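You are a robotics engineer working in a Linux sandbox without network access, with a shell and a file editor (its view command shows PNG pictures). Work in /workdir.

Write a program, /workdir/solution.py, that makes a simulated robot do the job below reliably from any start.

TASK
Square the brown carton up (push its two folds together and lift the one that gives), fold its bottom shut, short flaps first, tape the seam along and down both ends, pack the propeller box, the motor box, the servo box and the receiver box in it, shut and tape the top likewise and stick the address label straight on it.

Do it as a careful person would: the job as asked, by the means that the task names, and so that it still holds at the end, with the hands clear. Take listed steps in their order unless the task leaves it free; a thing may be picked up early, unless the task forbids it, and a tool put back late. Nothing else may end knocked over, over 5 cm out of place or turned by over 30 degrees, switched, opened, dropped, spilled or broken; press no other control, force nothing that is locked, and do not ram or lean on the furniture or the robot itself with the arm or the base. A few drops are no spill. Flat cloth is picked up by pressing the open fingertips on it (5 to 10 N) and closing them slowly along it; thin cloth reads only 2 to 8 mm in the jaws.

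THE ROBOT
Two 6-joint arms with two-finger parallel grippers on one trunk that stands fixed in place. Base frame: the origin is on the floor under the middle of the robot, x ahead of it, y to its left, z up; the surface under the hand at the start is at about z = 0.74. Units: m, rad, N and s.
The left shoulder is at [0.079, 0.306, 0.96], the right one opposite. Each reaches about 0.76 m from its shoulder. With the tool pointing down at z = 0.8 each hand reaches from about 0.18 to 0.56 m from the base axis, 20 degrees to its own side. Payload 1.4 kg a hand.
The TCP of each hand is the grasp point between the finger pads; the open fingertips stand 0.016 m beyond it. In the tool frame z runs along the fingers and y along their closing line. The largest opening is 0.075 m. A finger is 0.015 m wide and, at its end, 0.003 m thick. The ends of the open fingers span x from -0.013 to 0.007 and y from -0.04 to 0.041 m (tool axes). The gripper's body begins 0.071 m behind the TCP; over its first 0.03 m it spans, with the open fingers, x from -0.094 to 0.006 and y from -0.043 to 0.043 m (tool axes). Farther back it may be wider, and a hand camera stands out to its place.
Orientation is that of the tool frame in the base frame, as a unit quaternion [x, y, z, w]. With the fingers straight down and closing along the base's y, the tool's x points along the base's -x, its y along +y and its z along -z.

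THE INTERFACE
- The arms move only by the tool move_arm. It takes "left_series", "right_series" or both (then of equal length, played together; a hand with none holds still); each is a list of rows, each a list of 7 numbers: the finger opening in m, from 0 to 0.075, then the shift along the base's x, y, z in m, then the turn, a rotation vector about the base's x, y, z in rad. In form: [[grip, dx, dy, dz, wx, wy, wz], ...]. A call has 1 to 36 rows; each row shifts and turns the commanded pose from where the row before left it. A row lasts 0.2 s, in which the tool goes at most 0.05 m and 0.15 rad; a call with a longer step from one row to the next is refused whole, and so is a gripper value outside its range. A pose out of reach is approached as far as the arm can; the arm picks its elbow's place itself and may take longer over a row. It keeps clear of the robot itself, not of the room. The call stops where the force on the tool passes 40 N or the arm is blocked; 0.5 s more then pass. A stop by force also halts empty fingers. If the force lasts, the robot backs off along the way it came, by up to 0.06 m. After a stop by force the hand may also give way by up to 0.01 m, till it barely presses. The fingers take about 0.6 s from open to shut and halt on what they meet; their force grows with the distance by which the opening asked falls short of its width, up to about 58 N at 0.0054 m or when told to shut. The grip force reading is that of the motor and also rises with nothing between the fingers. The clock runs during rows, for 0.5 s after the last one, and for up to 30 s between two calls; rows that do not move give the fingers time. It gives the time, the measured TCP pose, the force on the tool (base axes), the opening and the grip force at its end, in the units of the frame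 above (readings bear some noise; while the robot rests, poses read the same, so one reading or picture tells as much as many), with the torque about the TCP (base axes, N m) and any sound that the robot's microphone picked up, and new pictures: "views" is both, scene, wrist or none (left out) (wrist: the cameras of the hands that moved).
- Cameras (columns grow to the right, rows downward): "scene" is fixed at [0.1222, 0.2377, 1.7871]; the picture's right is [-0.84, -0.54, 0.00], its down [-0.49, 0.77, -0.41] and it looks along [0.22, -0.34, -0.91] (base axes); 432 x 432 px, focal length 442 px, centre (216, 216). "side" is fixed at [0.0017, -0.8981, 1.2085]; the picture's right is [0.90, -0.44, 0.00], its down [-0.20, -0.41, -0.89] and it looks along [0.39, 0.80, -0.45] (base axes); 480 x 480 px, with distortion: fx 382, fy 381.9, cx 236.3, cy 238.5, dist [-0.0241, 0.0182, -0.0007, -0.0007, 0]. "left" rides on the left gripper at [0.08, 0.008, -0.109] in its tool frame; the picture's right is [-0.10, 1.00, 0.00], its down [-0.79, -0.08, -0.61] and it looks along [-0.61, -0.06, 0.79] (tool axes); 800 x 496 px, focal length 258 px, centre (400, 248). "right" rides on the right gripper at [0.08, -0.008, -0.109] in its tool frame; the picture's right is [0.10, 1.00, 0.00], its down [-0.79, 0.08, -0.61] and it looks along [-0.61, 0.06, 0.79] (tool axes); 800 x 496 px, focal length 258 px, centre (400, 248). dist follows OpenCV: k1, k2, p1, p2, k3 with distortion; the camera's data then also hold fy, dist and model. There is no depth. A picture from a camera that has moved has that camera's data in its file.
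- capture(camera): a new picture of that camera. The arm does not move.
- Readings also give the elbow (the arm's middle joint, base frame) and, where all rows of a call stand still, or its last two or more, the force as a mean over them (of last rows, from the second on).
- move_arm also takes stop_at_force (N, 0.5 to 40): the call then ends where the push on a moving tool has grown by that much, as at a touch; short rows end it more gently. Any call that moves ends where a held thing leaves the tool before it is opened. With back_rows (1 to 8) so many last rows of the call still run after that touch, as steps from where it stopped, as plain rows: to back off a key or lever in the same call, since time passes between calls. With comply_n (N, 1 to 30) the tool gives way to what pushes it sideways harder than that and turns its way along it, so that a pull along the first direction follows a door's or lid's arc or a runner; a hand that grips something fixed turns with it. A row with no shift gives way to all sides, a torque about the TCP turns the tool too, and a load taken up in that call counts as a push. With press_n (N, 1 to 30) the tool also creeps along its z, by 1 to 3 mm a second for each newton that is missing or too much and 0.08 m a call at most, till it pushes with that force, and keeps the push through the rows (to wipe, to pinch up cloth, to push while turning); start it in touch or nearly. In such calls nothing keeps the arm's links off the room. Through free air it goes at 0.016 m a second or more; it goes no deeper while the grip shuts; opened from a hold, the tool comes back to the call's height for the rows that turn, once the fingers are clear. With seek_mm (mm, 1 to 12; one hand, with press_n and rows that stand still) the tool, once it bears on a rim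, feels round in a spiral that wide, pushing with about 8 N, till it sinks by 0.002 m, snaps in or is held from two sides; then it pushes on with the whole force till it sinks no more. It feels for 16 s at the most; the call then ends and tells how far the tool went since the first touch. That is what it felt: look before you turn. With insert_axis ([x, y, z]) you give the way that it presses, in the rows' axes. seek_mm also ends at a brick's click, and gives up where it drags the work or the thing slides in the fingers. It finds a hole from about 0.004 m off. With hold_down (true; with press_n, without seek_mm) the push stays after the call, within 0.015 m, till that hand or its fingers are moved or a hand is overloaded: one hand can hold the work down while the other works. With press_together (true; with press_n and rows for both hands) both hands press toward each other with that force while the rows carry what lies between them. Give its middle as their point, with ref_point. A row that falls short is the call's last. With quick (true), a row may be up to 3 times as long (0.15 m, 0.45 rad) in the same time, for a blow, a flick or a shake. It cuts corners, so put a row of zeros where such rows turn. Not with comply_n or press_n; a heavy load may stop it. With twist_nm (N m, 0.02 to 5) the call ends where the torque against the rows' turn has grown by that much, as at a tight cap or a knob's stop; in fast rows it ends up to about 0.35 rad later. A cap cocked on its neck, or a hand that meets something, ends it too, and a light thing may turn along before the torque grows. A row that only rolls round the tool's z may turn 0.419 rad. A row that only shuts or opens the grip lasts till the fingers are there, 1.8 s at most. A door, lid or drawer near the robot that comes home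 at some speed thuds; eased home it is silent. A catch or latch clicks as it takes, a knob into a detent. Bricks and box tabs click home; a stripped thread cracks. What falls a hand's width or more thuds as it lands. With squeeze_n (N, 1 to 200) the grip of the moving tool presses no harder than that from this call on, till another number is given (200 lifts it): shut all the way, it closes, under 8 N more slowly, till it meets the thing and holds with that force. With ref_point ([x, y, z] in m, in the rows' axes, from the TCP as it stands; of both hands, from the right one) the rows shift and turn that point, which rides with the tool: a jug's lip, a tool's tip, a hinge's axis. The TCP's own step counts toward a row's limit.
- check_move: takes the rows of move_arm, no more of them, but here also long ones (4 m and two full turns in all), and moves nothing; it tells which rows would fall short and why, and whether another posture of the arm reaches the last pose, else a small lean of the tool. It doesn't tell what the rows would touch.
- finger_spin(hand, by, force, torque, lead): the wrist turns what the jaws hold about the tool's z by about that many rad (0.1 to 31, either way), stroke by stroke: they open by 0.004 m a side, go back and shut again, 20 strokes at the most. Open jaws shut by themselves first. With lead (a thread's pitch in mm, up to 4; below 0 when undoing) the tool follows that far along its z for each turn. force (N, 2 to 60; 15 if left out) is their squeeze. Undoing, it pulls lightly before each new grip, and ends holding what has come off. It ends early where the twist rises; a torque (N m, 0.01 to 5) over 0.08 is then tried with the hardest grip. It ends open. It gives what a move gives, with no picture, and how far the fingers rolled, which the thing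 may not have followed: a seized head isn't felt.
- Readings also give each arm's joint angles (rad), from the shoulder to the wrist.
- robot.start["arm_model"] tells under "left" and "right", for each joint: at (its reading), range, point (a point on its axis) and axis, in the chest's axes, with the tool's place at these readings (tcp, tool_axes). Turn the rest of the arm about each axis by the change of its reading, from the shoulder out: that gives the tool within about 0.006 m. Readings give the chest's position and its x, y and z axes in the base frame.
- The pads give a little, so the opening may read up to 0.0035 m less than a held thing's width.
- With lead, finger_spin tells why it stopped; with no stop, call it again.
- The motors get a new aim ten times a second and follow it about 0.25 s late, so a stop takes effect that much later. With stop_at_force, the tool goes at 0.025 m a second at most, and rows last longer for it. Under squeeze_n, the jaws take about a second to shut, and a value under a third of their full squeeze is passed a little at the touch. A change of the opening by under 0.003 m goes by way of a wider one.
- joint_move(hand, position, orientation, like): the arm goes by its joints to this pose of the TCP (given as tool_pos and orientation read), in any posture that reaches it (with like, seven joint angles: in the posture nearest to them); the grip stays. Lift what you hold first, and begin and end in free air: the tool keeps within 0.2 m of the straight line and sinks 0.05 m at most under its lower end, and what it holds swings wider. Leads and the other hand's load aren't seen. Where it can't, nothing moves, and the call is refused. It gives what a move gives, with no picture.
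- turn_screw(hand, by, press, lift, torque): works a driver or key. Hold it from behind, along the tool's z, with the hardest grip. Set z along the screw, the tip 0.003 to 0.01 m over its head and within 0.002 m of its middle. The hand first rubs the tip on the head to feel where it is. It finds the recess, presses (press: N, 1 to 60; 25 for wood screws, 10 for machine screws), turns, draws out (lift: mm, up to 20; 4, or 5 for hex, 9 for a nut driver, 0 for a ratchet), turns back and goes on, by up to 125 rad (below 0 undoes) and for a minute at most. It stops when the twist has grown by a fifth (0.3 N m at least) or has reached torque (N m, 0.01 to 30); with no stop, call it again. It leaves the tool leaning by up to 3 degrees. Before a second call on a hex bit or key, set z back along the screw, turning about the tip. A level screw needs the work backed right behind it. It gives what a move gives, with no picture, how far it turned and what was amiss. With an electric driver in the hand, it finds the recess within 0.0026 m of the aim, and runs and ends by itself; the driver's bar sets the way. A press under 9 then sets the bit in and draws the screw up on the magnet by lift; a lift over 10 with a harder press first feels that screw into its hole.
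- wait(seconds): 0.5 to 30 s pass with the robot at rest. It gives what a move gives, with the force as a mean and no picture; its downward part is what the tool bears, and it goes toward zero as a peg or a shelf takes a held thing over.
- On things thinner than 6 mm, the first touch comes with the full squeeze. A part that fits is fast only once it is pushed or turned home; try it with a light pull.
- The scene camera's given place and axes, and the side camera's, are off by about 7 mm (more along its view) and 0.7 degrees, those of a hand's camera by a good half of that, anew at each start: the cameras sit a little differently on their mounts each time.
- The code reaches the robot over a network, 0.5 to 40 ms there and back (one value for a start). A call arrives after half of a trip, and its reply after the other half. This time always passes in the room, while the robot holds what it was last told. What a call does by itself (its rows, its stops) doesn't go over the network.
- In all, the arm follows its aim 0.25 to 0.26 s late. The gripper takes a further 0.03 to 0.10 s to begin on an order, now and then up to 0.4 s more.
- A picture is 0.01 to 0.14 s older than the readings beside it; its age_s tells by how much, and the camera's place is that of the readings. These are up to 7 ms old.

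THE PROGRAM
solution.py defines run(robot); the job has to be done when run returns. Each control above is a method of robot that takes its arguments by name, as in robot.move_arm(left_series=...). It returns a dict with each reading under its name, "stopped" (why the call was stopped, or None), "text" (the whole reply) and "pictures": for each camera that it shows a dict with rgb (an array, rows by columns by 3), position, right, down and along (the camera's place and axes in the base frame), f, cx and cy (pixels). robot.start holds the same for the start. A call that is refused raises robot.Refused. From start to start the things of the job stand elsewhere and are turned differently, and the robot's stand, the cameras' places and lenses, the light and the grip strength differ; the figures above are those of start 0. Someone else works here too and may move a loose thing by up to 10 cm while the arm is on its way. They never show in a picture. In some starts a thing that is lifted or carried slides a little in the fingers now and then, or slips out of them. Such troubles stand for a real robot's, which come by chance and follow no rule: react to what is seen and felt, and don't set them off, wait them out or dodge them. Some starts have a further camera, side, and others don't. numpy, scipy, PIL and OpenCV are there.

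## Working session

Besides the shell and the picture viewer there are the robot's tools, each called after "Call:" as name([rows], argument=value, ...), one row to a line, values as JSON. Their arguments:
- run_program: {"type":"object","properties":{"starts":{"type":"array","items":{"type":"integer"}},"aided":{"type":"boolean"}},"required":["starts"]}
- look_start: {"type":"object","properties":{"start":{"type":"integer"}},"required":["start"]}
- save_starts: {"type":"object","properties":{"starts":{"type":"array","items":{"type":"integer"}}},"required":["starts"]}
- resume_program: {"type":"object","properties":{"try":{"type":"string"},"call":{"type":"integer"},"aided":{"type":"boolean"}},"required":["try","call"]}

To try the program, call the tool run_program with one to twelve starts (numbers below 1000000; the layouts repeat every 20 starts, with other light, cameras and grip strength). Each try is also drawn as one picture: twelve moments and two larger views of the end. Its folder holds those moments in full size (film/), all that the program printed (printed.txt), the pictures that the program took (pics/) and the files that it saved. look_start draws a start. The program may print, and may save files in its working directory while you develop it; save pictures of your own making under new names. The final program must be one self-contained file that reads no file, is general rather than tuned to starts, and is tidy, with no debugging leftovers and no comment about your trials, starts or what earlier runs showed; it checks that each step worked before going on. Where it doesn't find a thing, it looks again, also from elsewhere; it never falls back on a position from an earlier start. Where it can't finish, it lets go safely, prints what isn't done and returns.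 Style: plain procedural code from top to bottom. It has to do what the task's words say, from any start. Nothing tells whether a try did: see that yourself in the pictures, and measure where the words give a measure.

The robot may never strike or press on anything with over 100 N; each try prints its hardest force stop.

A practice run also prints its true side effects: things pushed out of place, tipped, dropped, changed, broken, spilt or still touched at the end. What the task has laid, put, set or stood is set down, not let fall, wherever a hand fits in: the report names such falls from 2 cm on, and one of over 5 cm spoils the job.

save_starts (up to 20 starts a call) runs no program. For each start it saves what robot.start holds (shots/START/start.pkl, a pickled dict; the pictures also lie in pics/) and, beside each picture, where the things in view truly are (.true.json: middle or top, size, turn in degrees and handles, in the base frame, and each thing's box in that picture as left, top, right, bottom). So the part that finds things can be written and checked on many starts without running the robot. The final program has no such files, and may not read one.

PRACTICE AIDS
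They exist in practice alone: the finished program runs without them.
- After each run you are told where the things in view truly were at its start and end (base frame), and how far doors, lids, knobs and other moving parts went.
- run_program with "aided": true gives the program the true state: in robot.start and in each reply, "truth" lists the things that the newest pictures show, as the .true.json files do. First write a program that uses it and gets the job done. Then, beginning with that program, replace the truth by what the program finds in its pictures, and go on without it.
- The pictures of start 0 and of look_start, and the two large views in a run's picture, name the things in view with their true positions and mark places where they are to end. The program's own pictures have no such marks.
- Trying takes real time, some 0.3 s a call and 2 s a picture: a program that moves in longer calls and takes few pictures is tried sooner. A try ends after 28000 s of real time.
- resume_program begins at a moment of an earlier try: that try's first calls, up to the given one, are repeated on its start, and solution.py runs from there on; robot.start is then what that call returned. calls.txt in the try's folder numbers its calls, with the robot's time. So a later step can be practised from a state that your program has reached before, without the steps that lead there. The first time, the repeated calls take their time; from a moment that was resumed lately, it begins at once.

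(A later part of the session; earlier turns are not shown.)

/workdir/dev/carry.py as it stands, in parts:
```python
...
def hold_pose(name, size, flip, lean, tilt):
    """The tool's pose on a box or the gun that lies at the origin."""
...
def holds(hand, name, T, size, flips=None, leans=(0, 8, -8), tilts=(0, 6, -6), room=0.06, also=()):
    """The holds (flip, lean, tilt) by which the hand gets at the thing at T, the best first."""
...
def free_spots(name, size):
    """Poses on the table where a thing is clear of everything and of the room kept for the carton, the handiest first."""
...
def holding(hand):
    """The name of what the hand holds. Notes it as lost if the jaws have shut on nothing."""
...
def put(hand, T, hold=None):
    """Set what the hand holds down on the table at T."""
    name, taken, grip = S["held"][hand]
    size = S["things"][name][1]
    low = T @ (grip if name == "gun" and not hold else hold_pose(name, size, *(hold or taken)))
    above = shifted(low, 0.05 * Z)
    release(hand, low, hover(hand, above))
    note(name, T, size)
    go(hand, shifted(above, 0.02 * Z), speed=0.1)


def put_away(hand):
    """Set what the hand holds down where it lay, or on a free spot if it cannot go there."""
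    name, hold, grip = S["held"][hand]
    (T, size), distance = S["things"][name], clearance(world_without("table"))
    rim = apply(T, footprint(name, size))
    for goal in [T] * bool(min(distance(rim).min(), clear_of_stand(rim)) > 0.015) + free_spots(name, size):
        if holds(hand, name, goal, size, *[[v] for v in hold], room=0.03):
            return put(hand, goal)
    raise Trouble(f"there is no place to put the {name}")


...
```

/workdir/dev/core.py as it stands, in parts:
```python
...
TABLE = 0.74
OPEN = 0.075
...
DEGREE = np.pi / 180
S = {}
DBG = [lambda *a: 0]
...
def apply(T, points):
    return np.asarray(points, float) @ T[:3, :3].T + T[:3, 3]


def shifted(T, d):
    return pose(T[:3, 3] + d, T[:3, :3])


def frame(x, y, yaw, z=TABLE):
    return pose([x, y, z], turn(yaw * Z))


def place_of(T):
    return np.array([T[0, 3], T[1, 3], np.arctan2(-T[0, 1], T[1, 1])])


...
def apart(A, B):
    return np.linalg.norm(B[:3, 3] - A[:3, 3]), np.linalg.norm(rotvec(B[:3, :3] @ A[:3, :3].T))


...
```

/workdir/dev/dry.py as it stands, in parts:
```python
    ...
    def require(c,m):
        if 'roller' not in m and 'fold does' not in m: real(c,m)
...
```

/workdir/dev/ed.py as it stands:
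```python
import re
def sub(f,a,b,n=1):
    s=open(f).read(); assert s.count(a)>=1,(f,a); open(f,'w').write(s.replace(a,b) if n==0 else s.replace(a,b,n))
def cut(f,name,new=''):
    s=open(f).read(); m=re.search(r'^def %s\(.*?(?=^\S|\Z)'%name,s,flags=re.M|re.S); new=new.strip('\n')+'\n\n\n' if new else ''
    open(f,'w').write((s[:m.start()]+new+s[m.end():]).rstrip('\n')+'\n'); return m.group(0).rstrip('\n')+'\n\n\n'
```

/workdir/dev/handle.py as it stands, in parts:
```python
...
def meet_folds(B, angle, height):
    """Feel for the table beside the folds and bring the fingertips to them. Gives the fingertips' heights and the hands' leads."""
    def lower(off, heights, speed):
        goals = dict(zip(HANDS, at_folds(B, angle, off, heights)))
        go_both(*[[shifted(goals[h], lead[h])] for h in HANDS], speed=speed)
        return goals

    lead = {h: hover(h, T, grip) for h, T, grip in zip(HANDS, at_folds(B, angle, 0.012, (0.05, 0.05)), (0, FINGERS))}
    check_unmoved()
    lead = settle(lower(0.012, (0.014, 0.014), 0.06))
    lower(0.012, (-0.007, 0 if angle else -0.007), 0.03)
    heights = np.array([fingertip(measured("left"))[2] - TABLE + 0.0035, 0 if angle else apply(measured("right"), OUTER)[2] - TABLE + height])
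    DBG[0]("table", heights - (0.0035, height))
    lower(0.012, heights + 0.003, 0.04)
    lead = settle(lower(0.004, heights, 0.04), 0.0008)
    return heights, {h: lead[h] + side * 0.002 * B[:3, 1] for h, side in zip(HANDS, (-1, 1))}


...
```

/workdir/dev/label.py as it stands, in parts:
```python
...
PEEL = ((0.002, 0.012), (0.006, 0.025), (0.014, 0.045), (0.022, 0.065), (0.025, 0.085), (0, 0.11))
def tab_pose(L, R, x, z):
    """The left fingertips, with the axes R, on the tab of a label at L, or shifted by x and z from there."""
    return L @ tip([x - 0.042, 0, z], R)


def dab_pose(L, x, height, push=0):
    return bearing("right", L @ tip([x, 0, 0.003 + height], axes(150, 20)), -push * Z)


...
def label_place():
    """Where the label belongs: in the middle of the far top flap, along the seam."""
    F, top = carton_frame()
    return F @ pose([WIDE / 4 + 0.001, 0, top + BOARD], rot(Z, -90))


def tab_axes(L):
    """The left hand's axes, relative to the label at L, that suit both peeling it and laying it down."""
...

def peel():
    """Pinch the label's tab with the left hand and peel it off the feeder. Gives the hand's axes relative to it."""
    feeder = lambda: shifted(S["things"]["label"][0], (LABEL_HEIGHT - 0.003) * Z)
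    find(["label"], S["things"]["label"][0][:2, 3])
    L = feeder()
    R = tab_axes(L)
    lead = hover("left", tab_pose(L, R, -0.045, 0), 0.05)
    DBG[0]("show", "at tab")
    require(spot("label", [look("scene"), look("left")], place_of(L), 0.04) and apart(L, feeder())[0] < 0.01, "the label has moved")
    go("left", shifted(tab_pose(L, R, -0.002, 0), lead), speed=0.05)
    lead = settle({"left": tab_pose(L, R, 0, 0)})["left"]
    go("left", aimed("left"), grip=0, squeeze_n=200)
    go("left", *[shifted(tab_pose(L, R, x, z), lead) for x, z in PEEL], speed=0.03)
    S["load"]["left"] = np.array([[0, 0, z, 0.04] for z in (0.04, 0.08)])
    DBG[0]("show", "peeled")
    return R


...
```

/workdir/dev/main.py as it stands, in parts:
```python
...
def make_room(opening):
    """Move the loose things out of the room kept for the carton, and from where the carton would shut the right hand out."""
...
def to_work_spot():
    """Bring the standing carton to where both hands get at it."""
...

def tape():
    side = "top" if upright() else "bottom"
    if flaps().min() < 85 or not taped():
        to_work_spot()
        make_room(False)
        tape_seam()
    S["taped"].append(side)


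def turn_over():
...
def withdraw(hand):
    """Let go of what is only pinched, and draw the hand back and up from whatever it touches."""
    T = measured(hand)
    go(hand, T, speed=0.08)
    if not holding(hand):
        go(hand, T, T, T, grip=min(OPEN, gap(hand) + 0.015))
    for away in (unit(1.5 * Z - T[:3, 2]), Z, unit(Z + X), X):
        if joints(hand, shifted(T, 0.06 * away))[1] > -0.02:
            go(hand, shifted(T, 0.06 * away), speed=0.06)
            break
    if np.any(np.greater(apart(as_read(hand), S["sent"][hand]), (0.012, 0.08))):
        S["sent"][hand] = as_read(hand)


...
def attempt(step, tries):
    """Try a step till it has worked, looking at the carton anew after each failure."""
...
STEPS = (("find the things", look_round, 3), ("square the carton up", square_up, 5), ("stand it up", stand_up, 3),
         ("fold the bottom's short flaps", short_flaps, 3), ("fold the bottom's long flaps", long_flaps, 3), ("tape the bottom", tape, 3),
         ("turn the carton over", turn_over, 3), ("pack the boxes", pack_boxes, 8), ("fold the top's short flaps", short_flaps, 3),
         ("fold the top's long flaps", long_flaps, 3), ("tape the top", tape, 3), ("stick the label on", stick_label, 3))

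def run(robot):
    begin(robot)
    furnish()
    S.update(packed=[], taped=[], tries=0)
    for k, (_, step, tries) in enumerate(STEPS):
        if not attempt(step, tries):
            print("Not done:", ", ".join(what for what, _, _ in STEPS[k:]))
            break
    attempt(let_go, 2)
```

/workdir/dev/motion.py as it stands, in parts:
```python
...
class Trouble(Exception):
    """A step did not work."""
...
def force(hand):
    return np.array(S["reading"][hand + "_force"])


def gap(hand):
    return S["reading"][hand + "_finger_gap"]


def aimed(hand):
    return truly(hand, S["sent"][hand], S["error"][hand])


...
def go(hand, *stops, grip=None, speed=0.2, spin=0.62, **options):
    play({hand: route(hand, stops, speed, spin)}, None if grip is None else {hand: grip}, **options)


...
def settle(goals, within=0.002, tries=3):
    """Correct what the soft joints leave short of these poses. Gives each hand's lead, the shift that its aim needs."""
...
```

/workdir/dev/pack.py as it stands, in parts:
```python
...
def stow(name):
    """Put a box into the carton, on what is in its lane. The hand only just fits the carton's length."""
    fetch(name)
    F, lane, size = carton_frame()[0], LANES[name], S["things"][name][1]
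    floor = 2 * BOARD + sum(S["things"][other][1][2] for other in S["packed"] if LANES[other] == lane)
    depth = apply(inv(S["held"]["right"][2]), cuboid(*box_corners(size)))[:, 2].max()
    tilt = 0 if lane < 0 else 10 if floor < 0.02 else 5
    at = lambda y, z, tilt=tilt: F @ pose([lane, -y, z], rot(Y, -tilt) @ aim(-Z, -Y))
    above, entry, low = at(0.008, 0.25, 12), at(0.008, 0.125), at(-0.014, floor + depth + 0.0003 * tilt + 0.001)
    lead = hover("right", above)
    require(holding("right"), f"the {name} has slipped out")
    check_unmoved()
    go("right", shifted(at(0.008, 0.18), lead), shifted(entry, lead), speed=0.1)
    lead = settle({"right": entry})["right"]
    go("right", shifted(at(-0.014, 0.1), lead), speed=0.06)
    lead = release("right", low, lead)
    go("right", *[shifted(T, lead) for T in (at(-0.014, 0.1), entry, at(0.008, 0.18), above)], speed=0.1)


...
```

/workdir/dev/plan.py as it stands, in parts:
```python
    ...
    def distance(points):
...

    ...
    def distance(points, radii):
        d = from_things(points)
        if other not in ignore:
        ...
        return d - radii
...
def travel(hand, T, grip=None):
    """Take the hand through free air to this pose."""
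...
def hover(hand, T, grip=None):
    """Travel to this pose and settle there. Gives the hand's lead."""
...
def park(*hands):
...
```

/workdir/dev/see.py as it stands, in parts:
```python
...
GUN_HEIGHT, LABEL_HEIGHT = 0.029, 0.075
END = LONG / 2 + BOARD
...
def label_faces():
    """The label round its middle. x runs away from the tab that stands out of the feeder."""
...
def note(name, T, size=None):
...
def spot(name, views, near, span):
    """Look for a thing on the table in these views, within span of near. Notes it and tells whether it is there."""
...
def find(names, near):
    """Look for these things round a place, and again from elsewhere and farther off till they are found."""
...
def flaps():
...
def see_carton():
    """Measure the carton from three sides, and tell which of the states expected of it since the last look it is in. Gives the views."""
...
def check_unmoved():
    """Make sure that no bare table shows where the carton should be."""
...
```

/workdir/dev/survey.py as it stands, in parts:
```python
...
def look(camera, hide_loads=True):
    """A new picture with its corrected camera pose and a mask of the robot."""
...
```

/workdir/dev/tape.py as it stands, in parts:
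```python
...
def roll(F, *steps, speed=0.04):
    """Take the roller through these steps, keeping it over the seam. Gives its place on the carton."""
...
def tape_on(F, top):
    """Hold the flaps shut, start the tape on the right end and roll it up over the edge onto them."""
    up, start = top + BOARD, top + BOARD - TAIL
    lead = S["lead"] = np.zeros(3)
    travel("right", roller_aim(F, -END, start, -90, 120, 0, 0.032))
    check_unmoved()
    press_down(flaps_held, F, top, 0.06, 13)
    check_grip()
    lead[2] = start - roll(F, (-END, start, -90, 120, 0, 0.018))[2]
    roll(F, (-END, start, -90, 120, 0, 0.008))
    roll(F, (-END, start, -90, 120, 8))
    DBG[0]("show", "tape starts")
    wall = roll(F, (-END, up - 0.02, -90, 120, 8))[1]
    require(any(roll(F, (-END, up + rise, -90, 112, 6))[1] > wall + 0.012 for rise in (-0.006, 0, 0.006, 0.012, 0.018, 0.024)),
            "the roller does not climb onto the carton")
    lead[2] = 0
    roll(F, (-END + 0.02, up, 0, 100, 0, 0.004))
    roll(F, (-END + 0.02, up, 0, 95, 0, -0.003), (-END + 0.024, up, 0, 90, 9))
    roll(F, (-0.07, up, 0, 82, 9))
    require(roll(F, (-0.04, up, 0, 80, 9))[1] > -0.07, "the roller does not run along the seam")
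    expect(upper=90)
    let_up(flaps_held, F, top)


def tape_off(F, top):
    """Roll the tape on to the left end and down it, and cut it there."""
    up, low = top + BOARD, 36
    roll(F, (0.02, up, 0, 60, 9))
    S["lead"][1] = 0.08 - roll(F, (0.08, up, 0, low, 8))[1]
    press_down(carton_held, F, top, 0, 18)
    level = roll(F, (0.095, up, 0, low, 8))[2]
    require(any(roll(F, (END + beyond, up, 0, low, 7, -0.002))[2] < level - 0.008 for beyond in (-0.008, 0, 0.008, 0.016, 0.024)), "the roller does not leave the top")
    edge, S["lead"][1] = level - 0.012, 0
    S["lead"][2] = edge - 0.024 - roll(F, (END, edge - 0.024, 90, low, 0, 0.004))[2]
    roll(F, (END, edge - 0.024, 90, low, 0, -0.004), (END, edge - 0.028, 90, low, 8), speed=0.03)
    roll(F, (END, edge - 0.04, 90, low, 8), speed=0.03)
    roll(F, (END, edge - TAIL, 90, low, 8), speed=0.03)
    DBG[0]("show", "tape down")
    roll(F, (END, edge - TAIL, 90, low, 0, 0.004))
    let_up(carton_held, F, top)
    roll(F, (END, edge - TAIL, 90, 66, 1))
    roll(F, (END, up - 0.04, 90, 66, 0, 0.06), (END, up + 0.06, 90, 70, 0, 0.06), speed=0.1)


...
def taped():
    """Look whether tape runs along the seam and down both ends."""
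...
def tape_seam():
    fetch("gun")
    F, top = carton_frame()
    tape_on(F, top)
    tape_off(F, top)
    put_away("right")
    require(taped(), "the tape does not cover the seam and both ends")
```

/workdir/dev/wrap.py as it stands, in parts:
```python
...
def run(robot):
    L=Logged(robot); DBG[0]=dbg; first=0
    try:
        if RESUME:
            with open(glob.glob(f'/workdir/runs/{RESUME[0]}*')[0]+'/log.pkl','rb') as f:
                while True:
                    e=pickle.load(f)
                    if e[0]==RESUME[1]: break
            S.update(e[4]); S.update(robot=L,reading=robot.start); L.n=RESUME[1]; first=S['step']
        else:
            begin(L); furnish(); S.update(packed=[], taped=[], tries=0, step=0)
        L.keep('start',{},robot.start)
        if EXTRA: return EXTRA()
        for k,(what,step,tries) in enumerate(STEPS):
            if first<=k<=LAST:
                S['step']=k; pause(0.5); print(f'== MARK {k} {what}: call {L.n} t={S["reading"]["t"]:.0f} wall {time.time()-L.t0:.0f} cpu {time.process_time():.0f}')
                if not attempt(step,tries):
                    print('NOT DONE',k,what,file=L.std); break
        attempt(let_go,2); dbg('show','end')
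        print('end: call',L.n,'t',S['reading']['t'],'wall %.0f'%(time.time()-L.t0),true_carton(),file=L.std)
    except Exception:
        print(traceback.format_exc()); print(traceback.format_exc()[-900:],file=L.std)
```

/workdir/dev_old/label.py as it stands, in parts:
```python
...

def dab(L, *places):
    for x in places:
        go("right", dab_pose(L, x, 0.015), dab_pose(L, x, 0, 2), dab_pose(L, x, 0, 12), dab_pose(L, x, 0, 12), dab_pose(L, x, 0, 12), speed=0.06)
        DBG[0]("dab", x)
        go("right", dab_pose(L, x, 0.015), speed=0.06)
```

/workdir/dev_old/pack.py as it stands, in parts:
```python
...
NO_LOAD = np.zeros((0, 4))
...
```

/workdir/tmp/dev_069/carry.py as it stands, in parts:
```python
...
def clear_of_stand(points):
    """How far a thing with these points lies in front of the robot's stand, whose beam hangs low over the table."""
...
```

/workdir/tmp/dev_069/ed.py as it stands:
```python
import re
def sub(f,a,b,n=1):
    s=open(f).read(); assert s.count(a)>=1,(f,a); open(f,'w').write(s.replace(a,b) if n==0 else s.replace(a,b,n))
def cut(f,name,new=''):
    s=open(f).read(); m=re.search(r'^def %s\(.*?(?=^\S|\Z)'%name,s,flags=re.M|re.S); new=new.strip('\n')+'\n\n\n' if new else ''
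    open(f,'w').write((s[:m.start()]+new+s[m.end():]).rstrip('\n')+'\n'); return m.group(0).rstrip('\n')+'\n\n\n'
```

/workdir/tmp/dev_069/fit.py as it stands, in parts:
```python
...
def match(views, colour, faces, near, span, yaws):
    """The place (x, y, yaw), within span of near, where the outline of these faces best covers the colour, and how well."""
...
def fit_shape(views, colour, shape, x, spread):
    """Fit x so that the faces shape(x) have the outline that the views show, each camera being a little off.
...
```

View /workdir/tmp/m.png

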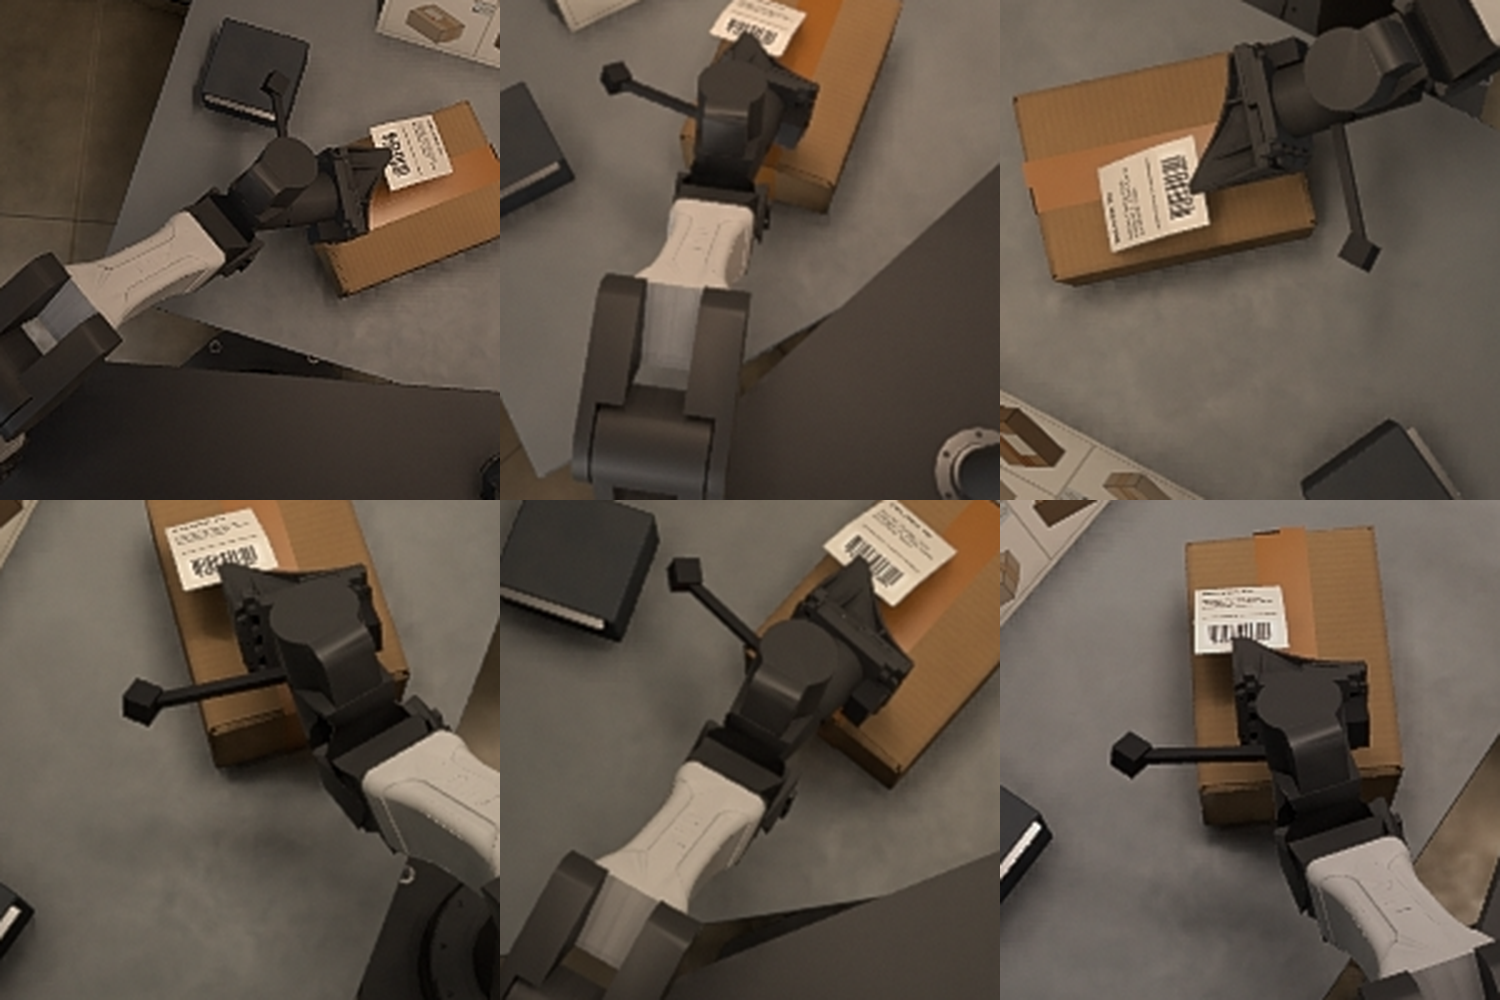

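```bash
cd /workdir/dev; cat > /tmp/e2.py <<'E'
from ed import *
cut('carry.py','release','''
def lower(hand, low, lead):
    """Lower what the hand holds till the tool is at low or it rests. Gives the hand's lead."""
    for height in (0.026, 0.017, 0.008, 0.004, 0):
        require(holding(hand), f"the {hand} hand has lost its load")
        go(hand, shifted(low, lead + height * Z), speed=0.06)
        if force(hand)[2] > (10 if height > 0.01 else 5):
            break
        if height == 0.008:
            lead = settle({hand: shifted(low, height * Z)})[hand]
    if force(hand)[2] > 10:
        go(hand, shifted(aimed(hand), 0.003 * Z))
    return lead


def release(hand):
    name = S["held"].pop(hand)[0]
    S["load"][hand] = NO_LOAD
    go(hand, aimed(hand), aimed(hand), aimed(hand), grip=min(OPEN, gap(hand) + (0.03 if name == "gun" else 0.013)))
''')
sub('carry.py','''    name, taken, grip = S["held"][hand]
    size = S["things"][name][1]
    low = T @ (grip if name == "gun" and not hold else hold_pose(name, size, *(hold or taken)))
    above = shifted(low, 0.05 * Z)
    release(hand, low, hover(hand, above))
    note(name, T, size)
''','''    name, taken, _ = S["held"][hand]
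    size = S["things"][name][1]
    low = T @ hold_pose(name, size, *(hold or taken))
    above = shifted(low, 0.05 * Z)
    lower(hand, low, hover(hand, above))
    note(name, T, size)
    release(hand)
''')
sub('carry.py','''    for goal in [T] * bool(min(distance(rim).min(), clear_of_stand(rim)) > 0.015) + free_spots(name, size):
        if holds(hand, name, goal, size, *[[v] for v in hold], room=0.03):
            return put(hand, goal)
''','''    goals = [T] * bool(min(distance(rim).min(), clear_of_stand(rim)) > 0.015) + free_spots(name, size)
    for room in (0.1, 0.03):
        for goal in goals:
            if holds(hand, name, goal, size, *[[v] for v in hold], room=room):
                return put(hand, goal)
''')
sub('carry.py','    name, hold, grip = S["held"][hand]\n    (T, size), distance','    name, hold, _ = S["held"][hand]\n    (T, size), distance')
sub('pack.py','''    lead = release("right", low, lead)
''','''    lead = lower("right", low, lead)
    release("right")
''')
# handle.py has a local function named lower
sub('handle.py','def lower(off, heights, speed):','def sink(off, heights, speed):')
sub('handle.py','settle(lower(','settle(sink(',0)
sub('handle.py','    lower(0.012,','    sink(0.012,',0)
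sub('tape.py','''    wall = roll(F, (-END, up - 0.02, -90, 120, 8))[1]
''','''    roll(F, (-END, start + 0.01, -90, 120, 8))
    S["heard"] = ""
    wall = roll(F, (-END, up - 0.02, -90, 120, 8))[1]
''')
sub('tape.py','''    DBG[0]("show", "tape down")
''','''    S["strips"].append("torn" if "snap" in S["heard"] else "whole")
    DBG[0]("show", "tape down")
''')
sub('tape.py','''    put_away("right")
    require(taped(), "the tape does not cover the seam and both ends")
''','''    put_away("right")


def sealed():
    """Whether a whole strip, or two torn ones over each other, are seen to hold the flaps."""
    return ("whole" in S["strips"] or len(S["strips"]) > 1) and taped()
''')
cut('main.py','tape','''
def tape():
    if not sealed():
        to_work_spot()
        make_room(False)
        tape_seam()
        require(sealed(), "no whole strip covers the seam and both ends")
    S["strips"] = []
''')
sub('main.py','taped=[]','strips=[]'); sub('wrap.py','taped=[]','strips=[]')
sub('main.py','("tape the bottom", tape, 3)','("tape the bottom", tape, 5)'); sub('main.py','("tape the top", tape, 3)','("tape the top", tape, 5)')
sub('main.py','''    if not holding(hand):
        go(hand, T, T, T''','''    if not holding(hand) and not len(S["load"][hand]):
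        go(hand, T, T, T''')
s=open('label.py').read()
s=s[:s.index('def peel():')]+'''def feeder():
    return shifted(S["things"]["label"][0], (LABEL_HEIGHT - 0.003) * Z)


def label_in_hand():
    return "tab" in S and len(S["load"]["left"]) > 0


def peel():
    """Pinch the label's tab with the left hand and peel it off the feeder."""
    find(["label"], feeder()[:2, 3])
    L = feeder()
    R = tab_axes(L)
    lead = hover("left", tab_pose(L, R, -0.045, 0), 0.05)
    DBG[0]("show", "at tab")
    require(spot("label", [look("scene"), look("left")], place_of(L), 0.04) and apart(L, feeder())[0] < 0.01, "the label has moved")
    go("left", shifted(tab_pose(L, R, -0.002, 0), lead), speed=0.05)
    lead = settle({"left": tab_pose(L, R, 0, 0)})["left"]
    go("left", aimed("left"), grip=0, squeeze_n=200)
    go("left", *[shifted(tab_pose(L, R, x, z), lead) for x, z in PEEL], speed=0.03)
    S["tab"], S["load"]["left"] = R, np.array([[0, 0, z, 0.04] for z in (0.04, 0.08)])


def leave_label(L, lead):
    """Open the left jaws and draw them off the tab of the label at L."""
    S["load"]["left"] = NO_LOAD
    go("left", shifted(tab_pose(L, S["tab"], 0, 0.016), lead), aimed("left"), grip=0.014)
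    go("left", shifted(tab_pose(L, S["tab"], -0.02, 0.018), lead), speed=0.03)
    go("left", shifted(tab_pose(L, S["tab"], -0.06, 0.04), lead), speed=0.05)
    park("left")


def lay_label():
    """Lower the label onto the carton, and press it down with the right hand while the left one lets go."""
    L, R = label_place(), S["tab"]
    lead = hover("left", tab_pose(L, R, 0.02, 0.075))
    if spot("label", [look("scene")], place_of(feeder()), 0.02):
        S["load"]["left"] = NO_LOAD
        raise Trouble("the label has stayed on its feeder")
    check_unmoved()
    DBG[0]("show", "label above")
    for x, z in ((0.02, 0.055), (0.01, 0.04), (0.003, 0.022), (0, 0.01)):
        go("left", shifted(tab_pose(L, R, x, z), lead), speed=0.03)
        lead = settle({"left": tab_pose(L, R, x, z)})["left"]
    S["load"]["left"] = NO_LOAD
    travel("right", dab_pose(L, 0.043, 0.03), 0)
    dab(L, 0.043, 0.014)
    leave_label(L, lead)
    go("right", dab_pose(L, 0.014, 0.015), speed=0.06)
    dab(L, -0.014, -0.043)
    go("right", dab_pose(L, -0.043, 0.04), speed=0.06)


def label_on_carton():
    """The label's pose on the carton's top, or None if it is not there."""
    views, L = see_carton(), label_place()
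    faces = label_faces() + (L[2, 3] - TABLE - LABEL_HEIGHT) * Z
    place = match(views, "white", faces, place_of(L), 0.08, place_of(L)[2] + np.radians(np.arange(-45, 46, 5)))[0]
    place, share, _ = fit_shape(views, "white", lambda x: apply(frame(*x), faces), place, [0.02, 0.02, 0.3])
    DBG[0]("label", place - place_of(L), share)
    return frame(*place, L[2, 3]) if share > 0.5 else None


def stick_label():
    L = label_on_carton() if "tab" in S and not label_in_hand() else None
    if L is None:
        if not label_in_hand():
            peel()
        lay_label()
    else:
        travel("right", dab_pose(L, 0.043, 0.03), 0)
        dab(L, 0.043, 0.014, -0.014, -0.043)
        go("right", dab_pose(L, -0.043, 0.04), speed=0.06)
    L = label_on_carton()
    require(L is not None and apart(L, label_place())[1] < 10 * DEGREE, "the label is not straight on the carton")


def return_label():
    """Lay a label that is still in the hand back on its feeder."""
    if label_in_hand():
        lead = hover("left", tab_pose(feeder(), S["tab"], 0, 0.08))
        go("left", shifted(tab_pose(feeder(), S["tab"], 0, 0.01), lead), speed=0.03)
        leave_label(feeder(), lead)
'''
open('label.py','w').write(s)
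cut('label.py','dab','''
def dab(L, *places):
    """Press on the label at these places along it, one after another."""
    for last, x in zip(places[:1] + places, places):
        go("right", dab_pose(L, last, 0.015), dab_pose(L, x, 0.015), dab_pose(L, x, 0, 2), *[dab_pose(L, x, 0, 12)] * 3, speed=0.06)
''')
sub('main.py','''    attempt(let_go, 2)''','''    attempt(let_go, 2)
    attempt(return_label, 2)''')
sub('wrap.py',"attempt(let_go,2);","attempt(let_go,2); attempt(return_label,2);")
E
grep -n "def label_faces" -A4 see.py; grep -n "label_faces" *.py | grep -v "^t_"; cat dry.py | head -80
```

```text
26:def label_faces():
27-    """The label round its middle. x runs away from the tab that stands out of the feeder."""
28-    return np.array([[[-0.057, -0.038, 0], [0.057, -0.038, 0], [0.057, 0.038, 0], [-0.057, 0.038, 0]]])
29-
30-
label.py:82:    faces = label_faces() + (L[2, 3] - TABLE) * Z
see.py:26:def label_faces():
see.py:35:    return gun_faces() + GUN_HEIGHT * Z if name == "gun" else label_faces() + LABEL_HEIGHT * Z
"""dry.py LAYOUT...: the whole job against a robot that tracks perfectly, with faked vision."""
import sys,os,time,pickle,traceback
sys.path.insert(0,'/workdir/dev')
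import numpy as np, build
from t_lay import LAY
np.set_printoptions(precision=3,suppress=True,linewidth=200)
LEAF=pickle.load(open('/workdir/tmp/leaf.pkl','rb'))
GUN={11:dict(centre=[0.325,-0.469],yaw=4)}
VERB=os.environ.get('V')
def dry(n,seed=0):
    G={}; exec(compile(build.joined(True).replace('-0.003 < sunk < 0.012','True'),'lib','exec'),G); globals().update({k:v for k,v in G.items() if not k.startswith('__')})
    K,th=LAY[n]; rng=np.random.default_rng(n+100*seed); true={}
    for name in BOXES: t=th[name]; true[name]=frame(*t['centre'][:2],np.radians(t['yaw']))
    t=th['address label']; true['label']=frame(*t['centre'][:2],np.radians(t['yaw']+90))
    t=th.get('red tape gun') or GUN.get(n); true['gun']=frame(*t['centre'][:2],np.radians(t['yaw'])) if t and not seed else K@frame(rng.uniform(-0.03,0.05),rng.uniform(-0.34,-0.275),np.radians(rng.uniform(-16,10)),0)
    start=pickle.load(open(f'/workdir/shots/{n}/start.pkl','rb')); notes={}; out=[]
    def where_():
        return '<'.join([f.name for f in traceback.extract_stack() if f.filename=='lib' and f.name not in('run','attempt','play','go','go_both','<lambda>','<genexpr>','<dictcomp>','<listcomp>')][::-1][:3])
    class Fake:
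        Refused=KeyboardInterrupt
        def __init__(s): s.start=start; s.r={k:v for k,v in start.items() if k!='pictures'}; s.r.update(stopped=None,text=''); s.T={h:as_read(h,start) for h in HANDS}; s.calls=0
        def move_arm(s,**kw):
            w=where_(); s.calls+=1
            for i in range(max(len(kw.get(h+'_series',[])) for h in HANDS)):
                B={}
                for h in HANDS:
                    if h+'_series' in kw:
                        row=kw[h+'_series'][i]; s.T[h]=pose(s.T[h][:3,3]+row[1:4],turn(row[4:])@s.T[h][:3,:3]); g=row[0]
                        if g<0.005 and h in S['held']: g=s.r[h+'_finger_gap']
                        elif g<0.005 and w.startswith('take'):
                            name=sys._getframe(3).f_locals['name']; g=BOXES[name][1][1] if name in BOXES else 0.022
                        elif g<0.005: g=0.002
                        s.r[h+'_finger_gap']=g
                    q,room=joints(h,s.T[h]); B[h]=P,r=balls(h,q,s.r[h+'_finger_gap'])
                    if h+'_series' not in kw: continue
                    def low(k,v): notes[(w,h[0],k)]=min(notes.get((w,h[0],k),1),v)
                    if room<0.02: low('J%d'%np.minimum(q-LIMITS[:,0],LIMITS[:,1]-q).argmin(),room)
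                    for name,bl in S['world'].items():
                        if name=='carton' and not any(k in w.split('<')[0] for k in('travel','take','release','put','peel')) or name in BOXES and w.startswith(('take','settle<take','put')) or name=='gun' and w.startswith(('take','settle<take','put')) or name=='label' and 'peel' in w: continue
                        d=clearance(bl)(P)-r
                        if name=='table':
                            d[len(d)-11-len(S['load'][h]):-11]=1
                            if 'fold' in w or 'drag' in w or 'bend_over' in w: d[[0,1,12,13]]=1
                        if d.min()<(0.004 if name!='carton' else -0.003): low(name,d.min())
                d=(np.linalg.norm(B['left'][0][:,None]-B['right'][0],axis=2)-B['left'][1][:,None]-B['right'][1]).min()
                if d<0.004: notes[(w,'b','arms')]=min(notes.get((w,'b','arms'),1),d)
            for h in HANDS:
                s.r[h+'_tool_pos']=list(s.T[h][:3,3]); s.r[h+'_orientation']=list(Rotation.from_matrix(s.T[h][:3,:3]).as_quat())
            s.r['t']+=0.5+0.2*(i+1); return dict(s.r)
        def joint_move(s,**kw): return dict(s.r)
        def wait(s,seconds): s.r['t']+=seconds; return dict(s.r)
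    def survey():
        go_both([parking("left")],[parking("right")],{h:OPEN for h in HANDS})
        S['edges0']=np.vstack([__import__('scipy.spatial').spatial.ConvexHull(apply(frame(*LEAF[n][:2],-13*DEGREE),[[x,y,0] for x in(-0.467,0.15) for y in(-0.45,0.47)])[:,:2]).equations,[1,0,-0.71]]); S['world']['unseen']=[block(np.eye(4),(0,-2,TABLE),(2,2,TABLE+0.085))]; S['world']['leaflet']=[block(frame(*LEAF[n])@pose(0*X,rot(Y,30)),(-0.005,-0.215,0),(0.2,0.215,0.305))]; return place_of(K),[]
    def spot(name,views,near,span):
        if name in S['things']: true[name]=S['things'][name][0]
        note(name,true[name],BOXES[name][1] if name in BOXES else None); return True
    def fit_carton(views,x,search): return x,1,0
    real=G['require']
    def require(c,m):
        if 'roller' not in m and 'fold does' not in m: real(c,m)
    def dbg(*a):
        if a[0]=='pitch': out.append(str(a[1]).replace(' ',''))
        if a[0]=='move': out.append(f'{a[1][:3]}:{a[2][0]}{a[3]}->{np.round(a[4][:2]*1e3).astype(int)}{np.degrees(a[4][2]):.0f}')
        if a[0]=='trouble' and os.environ.get('STOP'):
            pickle.dump({k:v for k,v in S.items() if k!='robot'},open('/workdir/tmp/S.pkl','wb')); tb=sys.exc_info()[2]
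            while tb.tb_next:
                tb=tb.tb_next; print(tb.tb_frame.f_code.co_name,tb.tb_lineno,{k:v for k,v in tb.tb_frame.f_locals.items() if k in('hand','name','hold','T','q','room','grip','goal')})
            print(*out,sys.exc_info()[1],flush=True); os._exit(0)
        if a[0]=='trouble': out.append('TROUBLE '+traceback.format_exc().strip().splitlines()[-1]+' @'+'<'.join([f.name for f in traceback.extract_tb(sys.exc_info()[2])][::-1][:5]))
        if a[0]=='carton':
            for name,(T,size) in S['things'].items():
                if name in S['world']:
                    d=clearance(S['world']['carton'])(apply(T,footprint(name,size))).min()
                    if d<0.008: notes[(where_(),'c',name)]=d
            d=clearance(S['world']['stand']+S['world']['leaflet'])(carton_faces(S['carton']).reshape(-1,3)).min()
            if d<0.015 and shear()<80: notes[(where_(),'c','room')]=d
    put0=G['release']
    def stowed(name): return name not in S['world'] and name not in [v[0] for v in S['held'].values()]
    G.update(table_edges=lambda v:S['edges0'],check_things=lambda v:0,check_grip=lambda:0,survey=survey,spot=spot,look=lambda *a:None,fit_carton=fit_carton,check_unmoved=lambda:0,require=require,taped=lambda:flaps().min()>85,in_carton=stowed,label_on_carton=lambda:0,print=lambda *a:0)
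```

```bash
cd /workdir/dev; sed -i 's/ - TABLE - LABEL_HEIGHT) \* Z/ - TABLE) * Z/' /tmp/e2.py; PYTHONPATH=. python3 /tmp/e2.py; python3 - <<'E'
from ed import *
sub('dry.py','label_on_carton=lambda:0','label_on_carton=lambda:label_place()')
sub('dry.py',"    def spot(name,views,near,span):\n","    def spot(name,views,near,span):\n        if span==0.02: return False\n")
sub('dry.py',"('travel','take','release','put','peel')","('travel','take','release','lower','put','peel')")
E
tail -22 dry.py | head -30 | cut -c1-200 | tail -12; cat D; ./D "15" "4" | cut -c1-600
```

```text
    def stowed(name): return name not in S['world'] and name not in [v[0] for v in S['held'].values()]
    G.update(table_edges=lambda v:S['edges0'],check_things=lambda v:0,check_grip=lambda:0,survey=survey,spot=spot,look=lambda *a:None,fit_carton=fit_carton,check_unmoved=lambda:0,require=require,taped
    DBG[0]=dbg; t0=time.time(); F=Fake(); G['run'](F)
    print(f'== {n} t={F.r["t"]:.0f} calls={F.calls} cpu={time.time()-t0:.0f}',*out,flush=True)
    return notes
if __name__=='__main__':
    allnotes={}
    for a in sys.argv[1:]:
        try:
            for k,v in dry(int(a)%20,int(a)//20).items(): allnotes.setdefault(k,[]).append((a,v))
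        except Exception: print(a,traceback.format_exc()[-500:]); break
    for k,v in allnotes.items(): print(*k,' '.join(f'{a}:{x*(100 if k[2][0]=="J" else 1000):.0f}' for a,x in v))
#!/bin/bash
# D "layouts" "layouts": two dry runs side by side
cd /workdir/dev; export OMP_NUM_THREADS=1 OPENBLAS_NUM_THREADS=1
python3 dry.py $1 > ../tmp/d1.txt 2>&1 & python3 dry.py $2 > ../tmp/d2.txt 2>&1; wait
cat ../tmp/d1.txt ../tmp/d2.txt | grep "^==" | cut -c1-420; cat ../tmp/d1.txt ../tmp/d2.txt | grep -v "^==" | sort | cut -c1-150
== 15 t=968 calls=439 cpu=83 gun:r(180, -15, 0)->[ 460 -440]-10 pro:r(0, 20, 0)->[ 220 -380]90 [0,0] gun:r(180, 0, 0)->[ 420 -400]40 mot:l(90, 0, 0)->[280 100]30 ser:l(0, 10, 0)->[ 220 -180]90 rec:l(0, 10, 0)->[ 220 -180]90 (0,90)
== 4 t=948 calls=421 cpu=55 gun:r(180, 0, 0)->[ 280 -580]-0 pro:r(0, 0, 0)->[ 500 -460]60 ser:r(0, 0, 0)->[ 200 -500]90 [-12,0] [0,0] rec:l(180, 0, 0)->[280  80]30 (0,90)
carry<clamp_and_carry<turn_over l motor box 4:2
clamp_and_carry<turn_over l motor box 4:2
let_up<tape_off<tape_seam b arms 15:2
let_up<tape_off<tape_seam b arms 4:1
lower<stow<pack r carton 15:-5
lower<stow<pack r carton 4:-5
press_down<tape_off<tape_seam b arms 15:-3
press_down<tape_off<tape_seam b arms 4:1
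push_folds<drag<square_up r stand 4:-9
release<put<move l motor box 15:-1
release<put<move l receiver box 15:0
release<put<move l receiver box 4:-0
release<put<move l servo box 15:-1
release<put<move r gun 15:-6
release<put<move r propeller box 15:-1
release<put<move r propeller box 4:-1
release<put<move r servo box 4:-1
release<stow<pack r carton 15:-5
release<stow<pack r carton 4:-5
roll<tape_off<tape_seam b arms 15:3
roll<tape_off<tape_seam r stand 4:1
sink<meet_folds<drag r stand 4:3
```

```bash
cd /workdir/dev; rm -rf ../tmp/dev_071; cp -r /workdir/dev ../tmp/dev_071; python3 build.py dev; df -h /workdir | tail -1
```

```text
2304 lines
/dev/vda        252G  5.0G   77G   7% /
```

Call:
run_program(starts=[61,62,63,64,65,66,69,71,72,74,75,76], aided=true)

```text
start 61: the program ran to its end; ended at 1352 s after 769 calls; force stops 0; side effects: none; picture: runs/071_start61/film.png
truly, at the start (base frame, m): brown carton middle [0.351, 0.012, 0.742], turned -103.0 degrees; propeller box middle [0.527, -0.115, 0.757], turned -105.0 degrees; brown carton inside top [0.307, 0.021, 0.828], turned -103.0 degrees; motor box middle [0.291, 0.357, 0.76], turned -96.0 degrees; servo box middle [0.386, 0.182, 0.758], turned -29.0 degrees; receiver box middle [0.397, 0.271, 0.753], turned -80.0 degrees; address label middle [0.531, 0.243, 0.815], turned -103.0 degrees; brown carton front bottom flap middle [0.259, 0.032, 0.742], turned to 0.0 degrees (shut 90.0, open 0.0); brown carton left bottom flap middle [0.271, 0.066, 0.749], turned to 0.0 degrees (shut 90.0, open 0.0); brown carton back bottom flap middle [0.222, -0.134, 0.752], turned to 0.0 degrees (shut 90.0, open 0.0); brown carton left wall middle [0.359, 0.046, 0.749], turned to 2.0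 degrees (shut 90.0, open 0.0); brown carton back wall middle [0.314, -0.154, 0.752], turned to 178.0 degrees (shut 90.0, open 0.0); brown carton front top flap middle [0.443, -0.009, 0.742], turned to 0.0 degrees (shut 90.0, open 0.0); brown carton left top flap middle [0.446, 0.026, 0.749], turned to 0.0 degrees (shut 90.0, open 0.0); brown carton back top flap middle [0.405, -0.175, 0.752], turned to 0.0 degrees (shut 90.0, open 0.0); label feeder middle [0.557, 0.237, 0.777], turned -103.0 degrees
truly, at the end (base frame, m): brown carton middle [0.47, -0.108, 0.792], turned -66.0 degrees; address label middle [0.43, -0.127, 0.846], turned -155.0 degrees; red tape gun middle [0.299, -0.468, 0.769], turned 8.0 degrees; brown carton right top flap middle [0.424, -0.219, 0.839], turned to 89.9 degrees (shut 90.0, open 0.0); brown carton right wall middle [0.443, -0.258, 0.792], turned to 87.8 degrees (shut 90.0, open 0.0); washing basket middle [0.394, -0.752, 0.775], turned 167.0 degrees; brown carton back wall middle [0.315, -0.186, 0.792], turned to 92.2 degrees (shut 90.0, open 0.0); brown carton back top flap middle [0.354, -0.168, 0.843], turned to 90.0 degrees (shut 90.0, open 0.0); folded t-shirt middle [0.013, -0.727, 0.769], turned 169.0 degrees; label feeder middle [0.557, 0.237, 0.777], turned -103.0 degrees; folded t-shirt middle [0.022, -0.732, 0.749], turned 166.0 degrees; brown carton back bottom flap middle [0.354, -0.168, 0.742], turned to 90.0 degrees (shut 90.0, open 0.0); brown carton front top flap middle [0.431, -0.126, 0.843], turned to 90.2 degrees (shut 90.0, open 0.0)
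truly, parts that move: brown carton front bottom flap turns from 90 (shut) to 0 (open) degrees: 0 at the start, -1.5 to 90.3 on the way, 90 at the end; brown carton left bottom flap turns from 90 (shut) to 0 (open) degrees: 0 at the start, -21.1 to 150.2 on the way, 89.8 at the end; brown carton back bottom flap turns from 90 (shut) to 0 (open) degrees: 0 at the start, -1.2 to 90.3 on the way, 90 at the end; brown carton left wall turns from 90 (shut) to 0 (open) degrees: 2 at the start, 2 to 135 on the way, 87.8 at the end; brown carton back wall turns from 90 (shut) to 0 (open) degrees: 178 at the start, 45 to 178 on the way, 92.2 at the end; brown carton front top flap turns from 90 (shut) to 0 (open) degrees: 0 at the start, -1.5 to 90.3 on the way, 90.2 at the end; brown carton left top flap turns from 90 (shut) to 0 (open) degrees: 0 at the start, 0 to 96.1 on the way, 89.9 at the end; brown carton back top flap turns from 90 (shut) to 0 (open) degrees: 0 at the start, -0.2 to 90.3 on the way, 90 at the end
end: call 769 t 1351.1 wall 1601 mid 0.392 -0.147 0.052 yaw -66 tilt 90 BB=90 BT=90 FB=90 FT=90 LT=90 LW=88 RT=90

start 62: the program ran to its end; ended at 1420 s after 839 calls; force stops 0; side effects: none; picture: runs/071_start62/film.png
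truly, at the start (base frame, m): brown carton middle [0.401, -0.038, 0.742], turned -103.0 degrees; propeller box middle [0.577, -0.165, 0.757], turned -105.0 degrees; brown carton inside top [0.357, -0.029, 0.828], turned -103.0 degrees; motor box middle [0.305, 0.18, 0.76], turned 82.0 degrees; servo box middle [0.456, 0.267, 0.758], turned -66.0 degrees; receiver box middle [0.465, 0.155, 0.753], turned 115.0 degrees; address label middle [0.581, 0.193, 0.815], turned -103.0 degrees; red tape gun middle [0.34, -0.461, 0.769], turned -3.0 degrees; brown carton left bottom flap middle [0.321, 0.016, 0.749], turned to 0.0 degrees (shut 90.0, open 0.0); brown carton left wall middle [0.409, -0.004, 0.749], turned to 2.0 degrees (shut 90.0, open 0.0); brown carton front bottom flap middle [0.309, -0.018, 0.742], turned to 0.0 degrees (shut 90.0, open 0.0); label feeder middle [0.607, 0.187, 0.777], turned -103.0 degrees; brown carton left top flap middle [0.496, -0.024, 0.749], turned to 0.0 degrees (shut 90.0, open 0.0); brown carton right wall middle [0.356, -0.239, 0.745], turned to 2.0 degrees (shut 90.0, open 0.0); brown carton right bottom flap middle [0.268, -0.219, 0.745], turned to -0.0 degrees (shut 90.0, open 0.0); brown carton back wall middle [0.364, -0.204, 0.752], turned to 178.0 degrees (shut 90.0, open 0.0)
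truly, at the end (base frame, m): brown carton middle [0.468, -0.093, 0.792], turned -64.0 degrees; address label middle [0.426, -0.118, 0.845], turned -155.0 degrees; red tape gun middle [0.268, -0.528, 0.769], turned 1.0 degrees; brown carton right top flap middle [0.424, -0.205, 0.839], turned to 90.0 degrees (shut 90.0, open 0.0); brown carton right wall middle [0.444, -0.243, 0.792], turned to 87.9 degrees (shut 90.0, open 0.0); brown carton back wall middle [0.314, -0.174, 0.792], turned to 92.1 degrees (shut 90.0, open 0.0); brown carton back top flap middle [0.353, -0.155, 0.843], turned to 89.9 degrees (shut 90.0, open 0.0); folded t-shirt middle [0.063, -0.777, 0.769], turned 169.0 degrees; folded t-shirt middle [0.072, -0.782, 0.749], turned 166.0 degrees; washing basket middle [0.444, -0.802, 0.775], turned 167.0 degrees; brown carton front top flap middle [0.429, -0.111, 0.843], turned to 90.2 degrees (shut 90.0, open 0.0)
truly, parts that move: brown carton left bottom flap turns from 90 (shut) to 0 (open) degrees: 0 at the start, -21.5 to 149.2 on the way, 89.7 at the end; brown carton left wall turns from 90 (shut) to 0 (open) degrees: 2 at the start, 2 to 135 on the way, 87.9 at the end; brown carton front bottom flap turns from 90 (shut) to 0 (open) degrees: 0 at the start, -1.5 to 90.3 on the way, 90 at the end; brown carton left top flap turns from 90 (shut) to 0 (open) degrees: 0 at the start, 0 to 96 on the way, 89.9 at the end; brown carton right wall turns from 90 (shut) to 0 (open) degrees: 2 at the start, 2 to 135 on the way, 87.9 at the end; brown carton right bottom flap turns from 90 (shut) to 0 (open) degrees: -0 at the start, -1.2 to 147.9 on the way, 89.8 at the end; brown carton back wall turns from 90 (shut) to 0 (open) degrees: 178 at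 the start, 45 to 178 on the way, 92.1 at the end; brown carton right top flap turns from 90 (shut) to 0 (open) degrees: -0 at the start, -0 to 129.3 on the way, 90 at the end
call 125 trouble: the fold does not give @ open_up<square_up
call 693 trouble: the gun has slipped out @ take<fetch<tape_seam
end: call 839 t 1419.2 wall 1674 mid 0.391 -0.134 0.052 yaw -64 tilt 90 BT=90 FT=90 LT=90 LW=88 RT=90

start 63: the program ran to its end; ended at 357 s after 244 calls; force stops 5, the hardest at 53 N; side effects: none; picture: runs/071_start63/film.png
truly, at the start (base frame, m): brown carton middle [0.467, -0.09, 0.742], turned -109.0 degrees; propeller box middle [0.627, -0.215, 0.757], turned -105.0 degrees; brown carton inside top [0.424, -0.076, 0.828], turned -109.0 degrees; motor box middle [0.373, 0.153, 0.76], turned 88.0 degrees; servo box middle [0.468, 0.234, 0.758], turned -178.0 degrees; receiver box middle [0.479, 0.101, 0.753], turned 39.0 degrees; address label middle [0.668, 0.096, 0.815], turned -81.0 degrees; brown carton front bottom flap middle [0.378, -0.06, 0.742], turned to 0.0 degrees (shut 90.0, open 0.0); brown carton back bottom flap middle [0.323, -0.221, 0.752], turned to 0.0 degrees (shut 90.0, open 0.0); brown carton left bottom flap middle [0.393, -0.028, 0.749], turned to 0.0 degrees (shut 90.0, open 0.0); brown carton right bottom flap middle [0.315, -0.255, 0.745], turned to -0.0 degrees (shut 90.0, open 0.0); brown carton back wall middle [0.412, -0.251, 0.752], turned to 178.0 degrees (shut 90.0, open 0.0); brown carton left wall middle [0.478, -0.057, 0.749], turned to 2.0 degrees (shut 90.0, open 0.0); brown carton right wall middle [0.4, -0.285, 0.745], turned to 2.0 degrees (shut 90.0, open 0.0); brown carton front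 top flap middle [0.555, -0.121, 0.742], turned to 0.0 degrees (shut 90.0, open 0.0); brown carton left top flap middle [0.563, -0.086, 0.749], turned to 0.0 degrees (shut 90.0, open 0.0)
truly, at the end (base frame, m): propeller box middle [0.56, -0.417, 0.757], turned -120.0 degrees; brown carton inside top [0.418, -0.095, 0.828], turned -109.0 degrees; motor box middle [0.373, 0.153, 0.76], turned 88.0 degrees; servo box middle [0.468, 0.234, 0.758], turned -178.0 degrees; receiver box middle [0.479, 0.101, 0.753], turned 39.0 degrees; address label middle [0.668, 0.096, 0.815], turned -81.0 degrees; red tape gun middle [0.304, -0.534, 0.769], turned 10.0 degrees; brown carton right bottom flap middle [0.309, -0.275, 0.745], turned to -0.0 degrees (shut 90.0, open 0.0); brown carton right wall middle [0.394, -0.304, 0.745], turned to 2.0 degrees (shut 90.0, open 0.0); brown carton back bottom flap middle [0.317, -0.241, 0.752], turned to 0.0 degrees (shut 90.0, open 0.0); brown carton back wall middle [0.406, -0.271, 0.752], turned to 178.0 degrees (shut 90.0, open 0.0); brown carton right top flap middle [0.48, -0.333, 0.745], turned to -0.0 degrees (shut 90.0, open 0.0); brown carton back top flap middle [0.495, -0.301, 0.752], turned to 0.0 degrees (shut 90.0, open 0.0); folded t-shirt middle [0.113, -0.827, 0.769], turned 169.0 degrees; folded t-shirt middle [0.122, -0.832, 0.749], turned 166.0 degrees
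truly, parts that move: brown carton front bottom flap turns from 90 (shut) to 0 (open) degrees: 0 at the start, 0 to 0 on the way, 0 at the end; brown carton back bottom flap turns from 90 (shut) to 0 (open) degrees: 0 at the start, 0 to 0 on the way, 0 at the end; brown carton left bottom flap turns from 90 (shut) to 0 (open) degrees: 0 at the start, 0 to 0 on the way, 0 at the end; brown carton right bottom flap turns from 90 (shut) to 0 (open) degrees: -0 at the start, -0 to -0 on the way, -0 at the end; brown carton back wall turns from 90 (shut) to 0 (open) degrees: 178 at the start, 178 to 178 on the way, 178 at the end; brown carton left wall turns from 90 (shut) to 0 (open) degrees: 2 at the start, 2 to 2 on the way, 2 at the end; brown carton right wall turns from 90 (shut) to 0 (open) degrees: 2 at the start, 2 to 2 on the way, 2 at the end; brown carton front top flap turns from 90 (shut) to 0 (open) degrees: 0 at the start, 0 to 0 on the way, 0 at the end
call 90 trouble: stopped in row 4 (right hand): the force on the tool passed its limit at 53 N (the reading @ sink<meet_folds<open_up
call 144 trouble: stopped in row 4 (right hand): the force on the tool passed its limit at 49 N (the reading @ sink<meet_folds<open_up
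call 174 trouble: stopped in row 4 (right hand): the force on the tool passed its limit at 50 N (the reading @ sink<meet_folds<open_up
call 203 trouble: stopped in row 4 (right hand): the force on the tool passed its limit at 45 N (the reading @ sink<meet_folds<open_up
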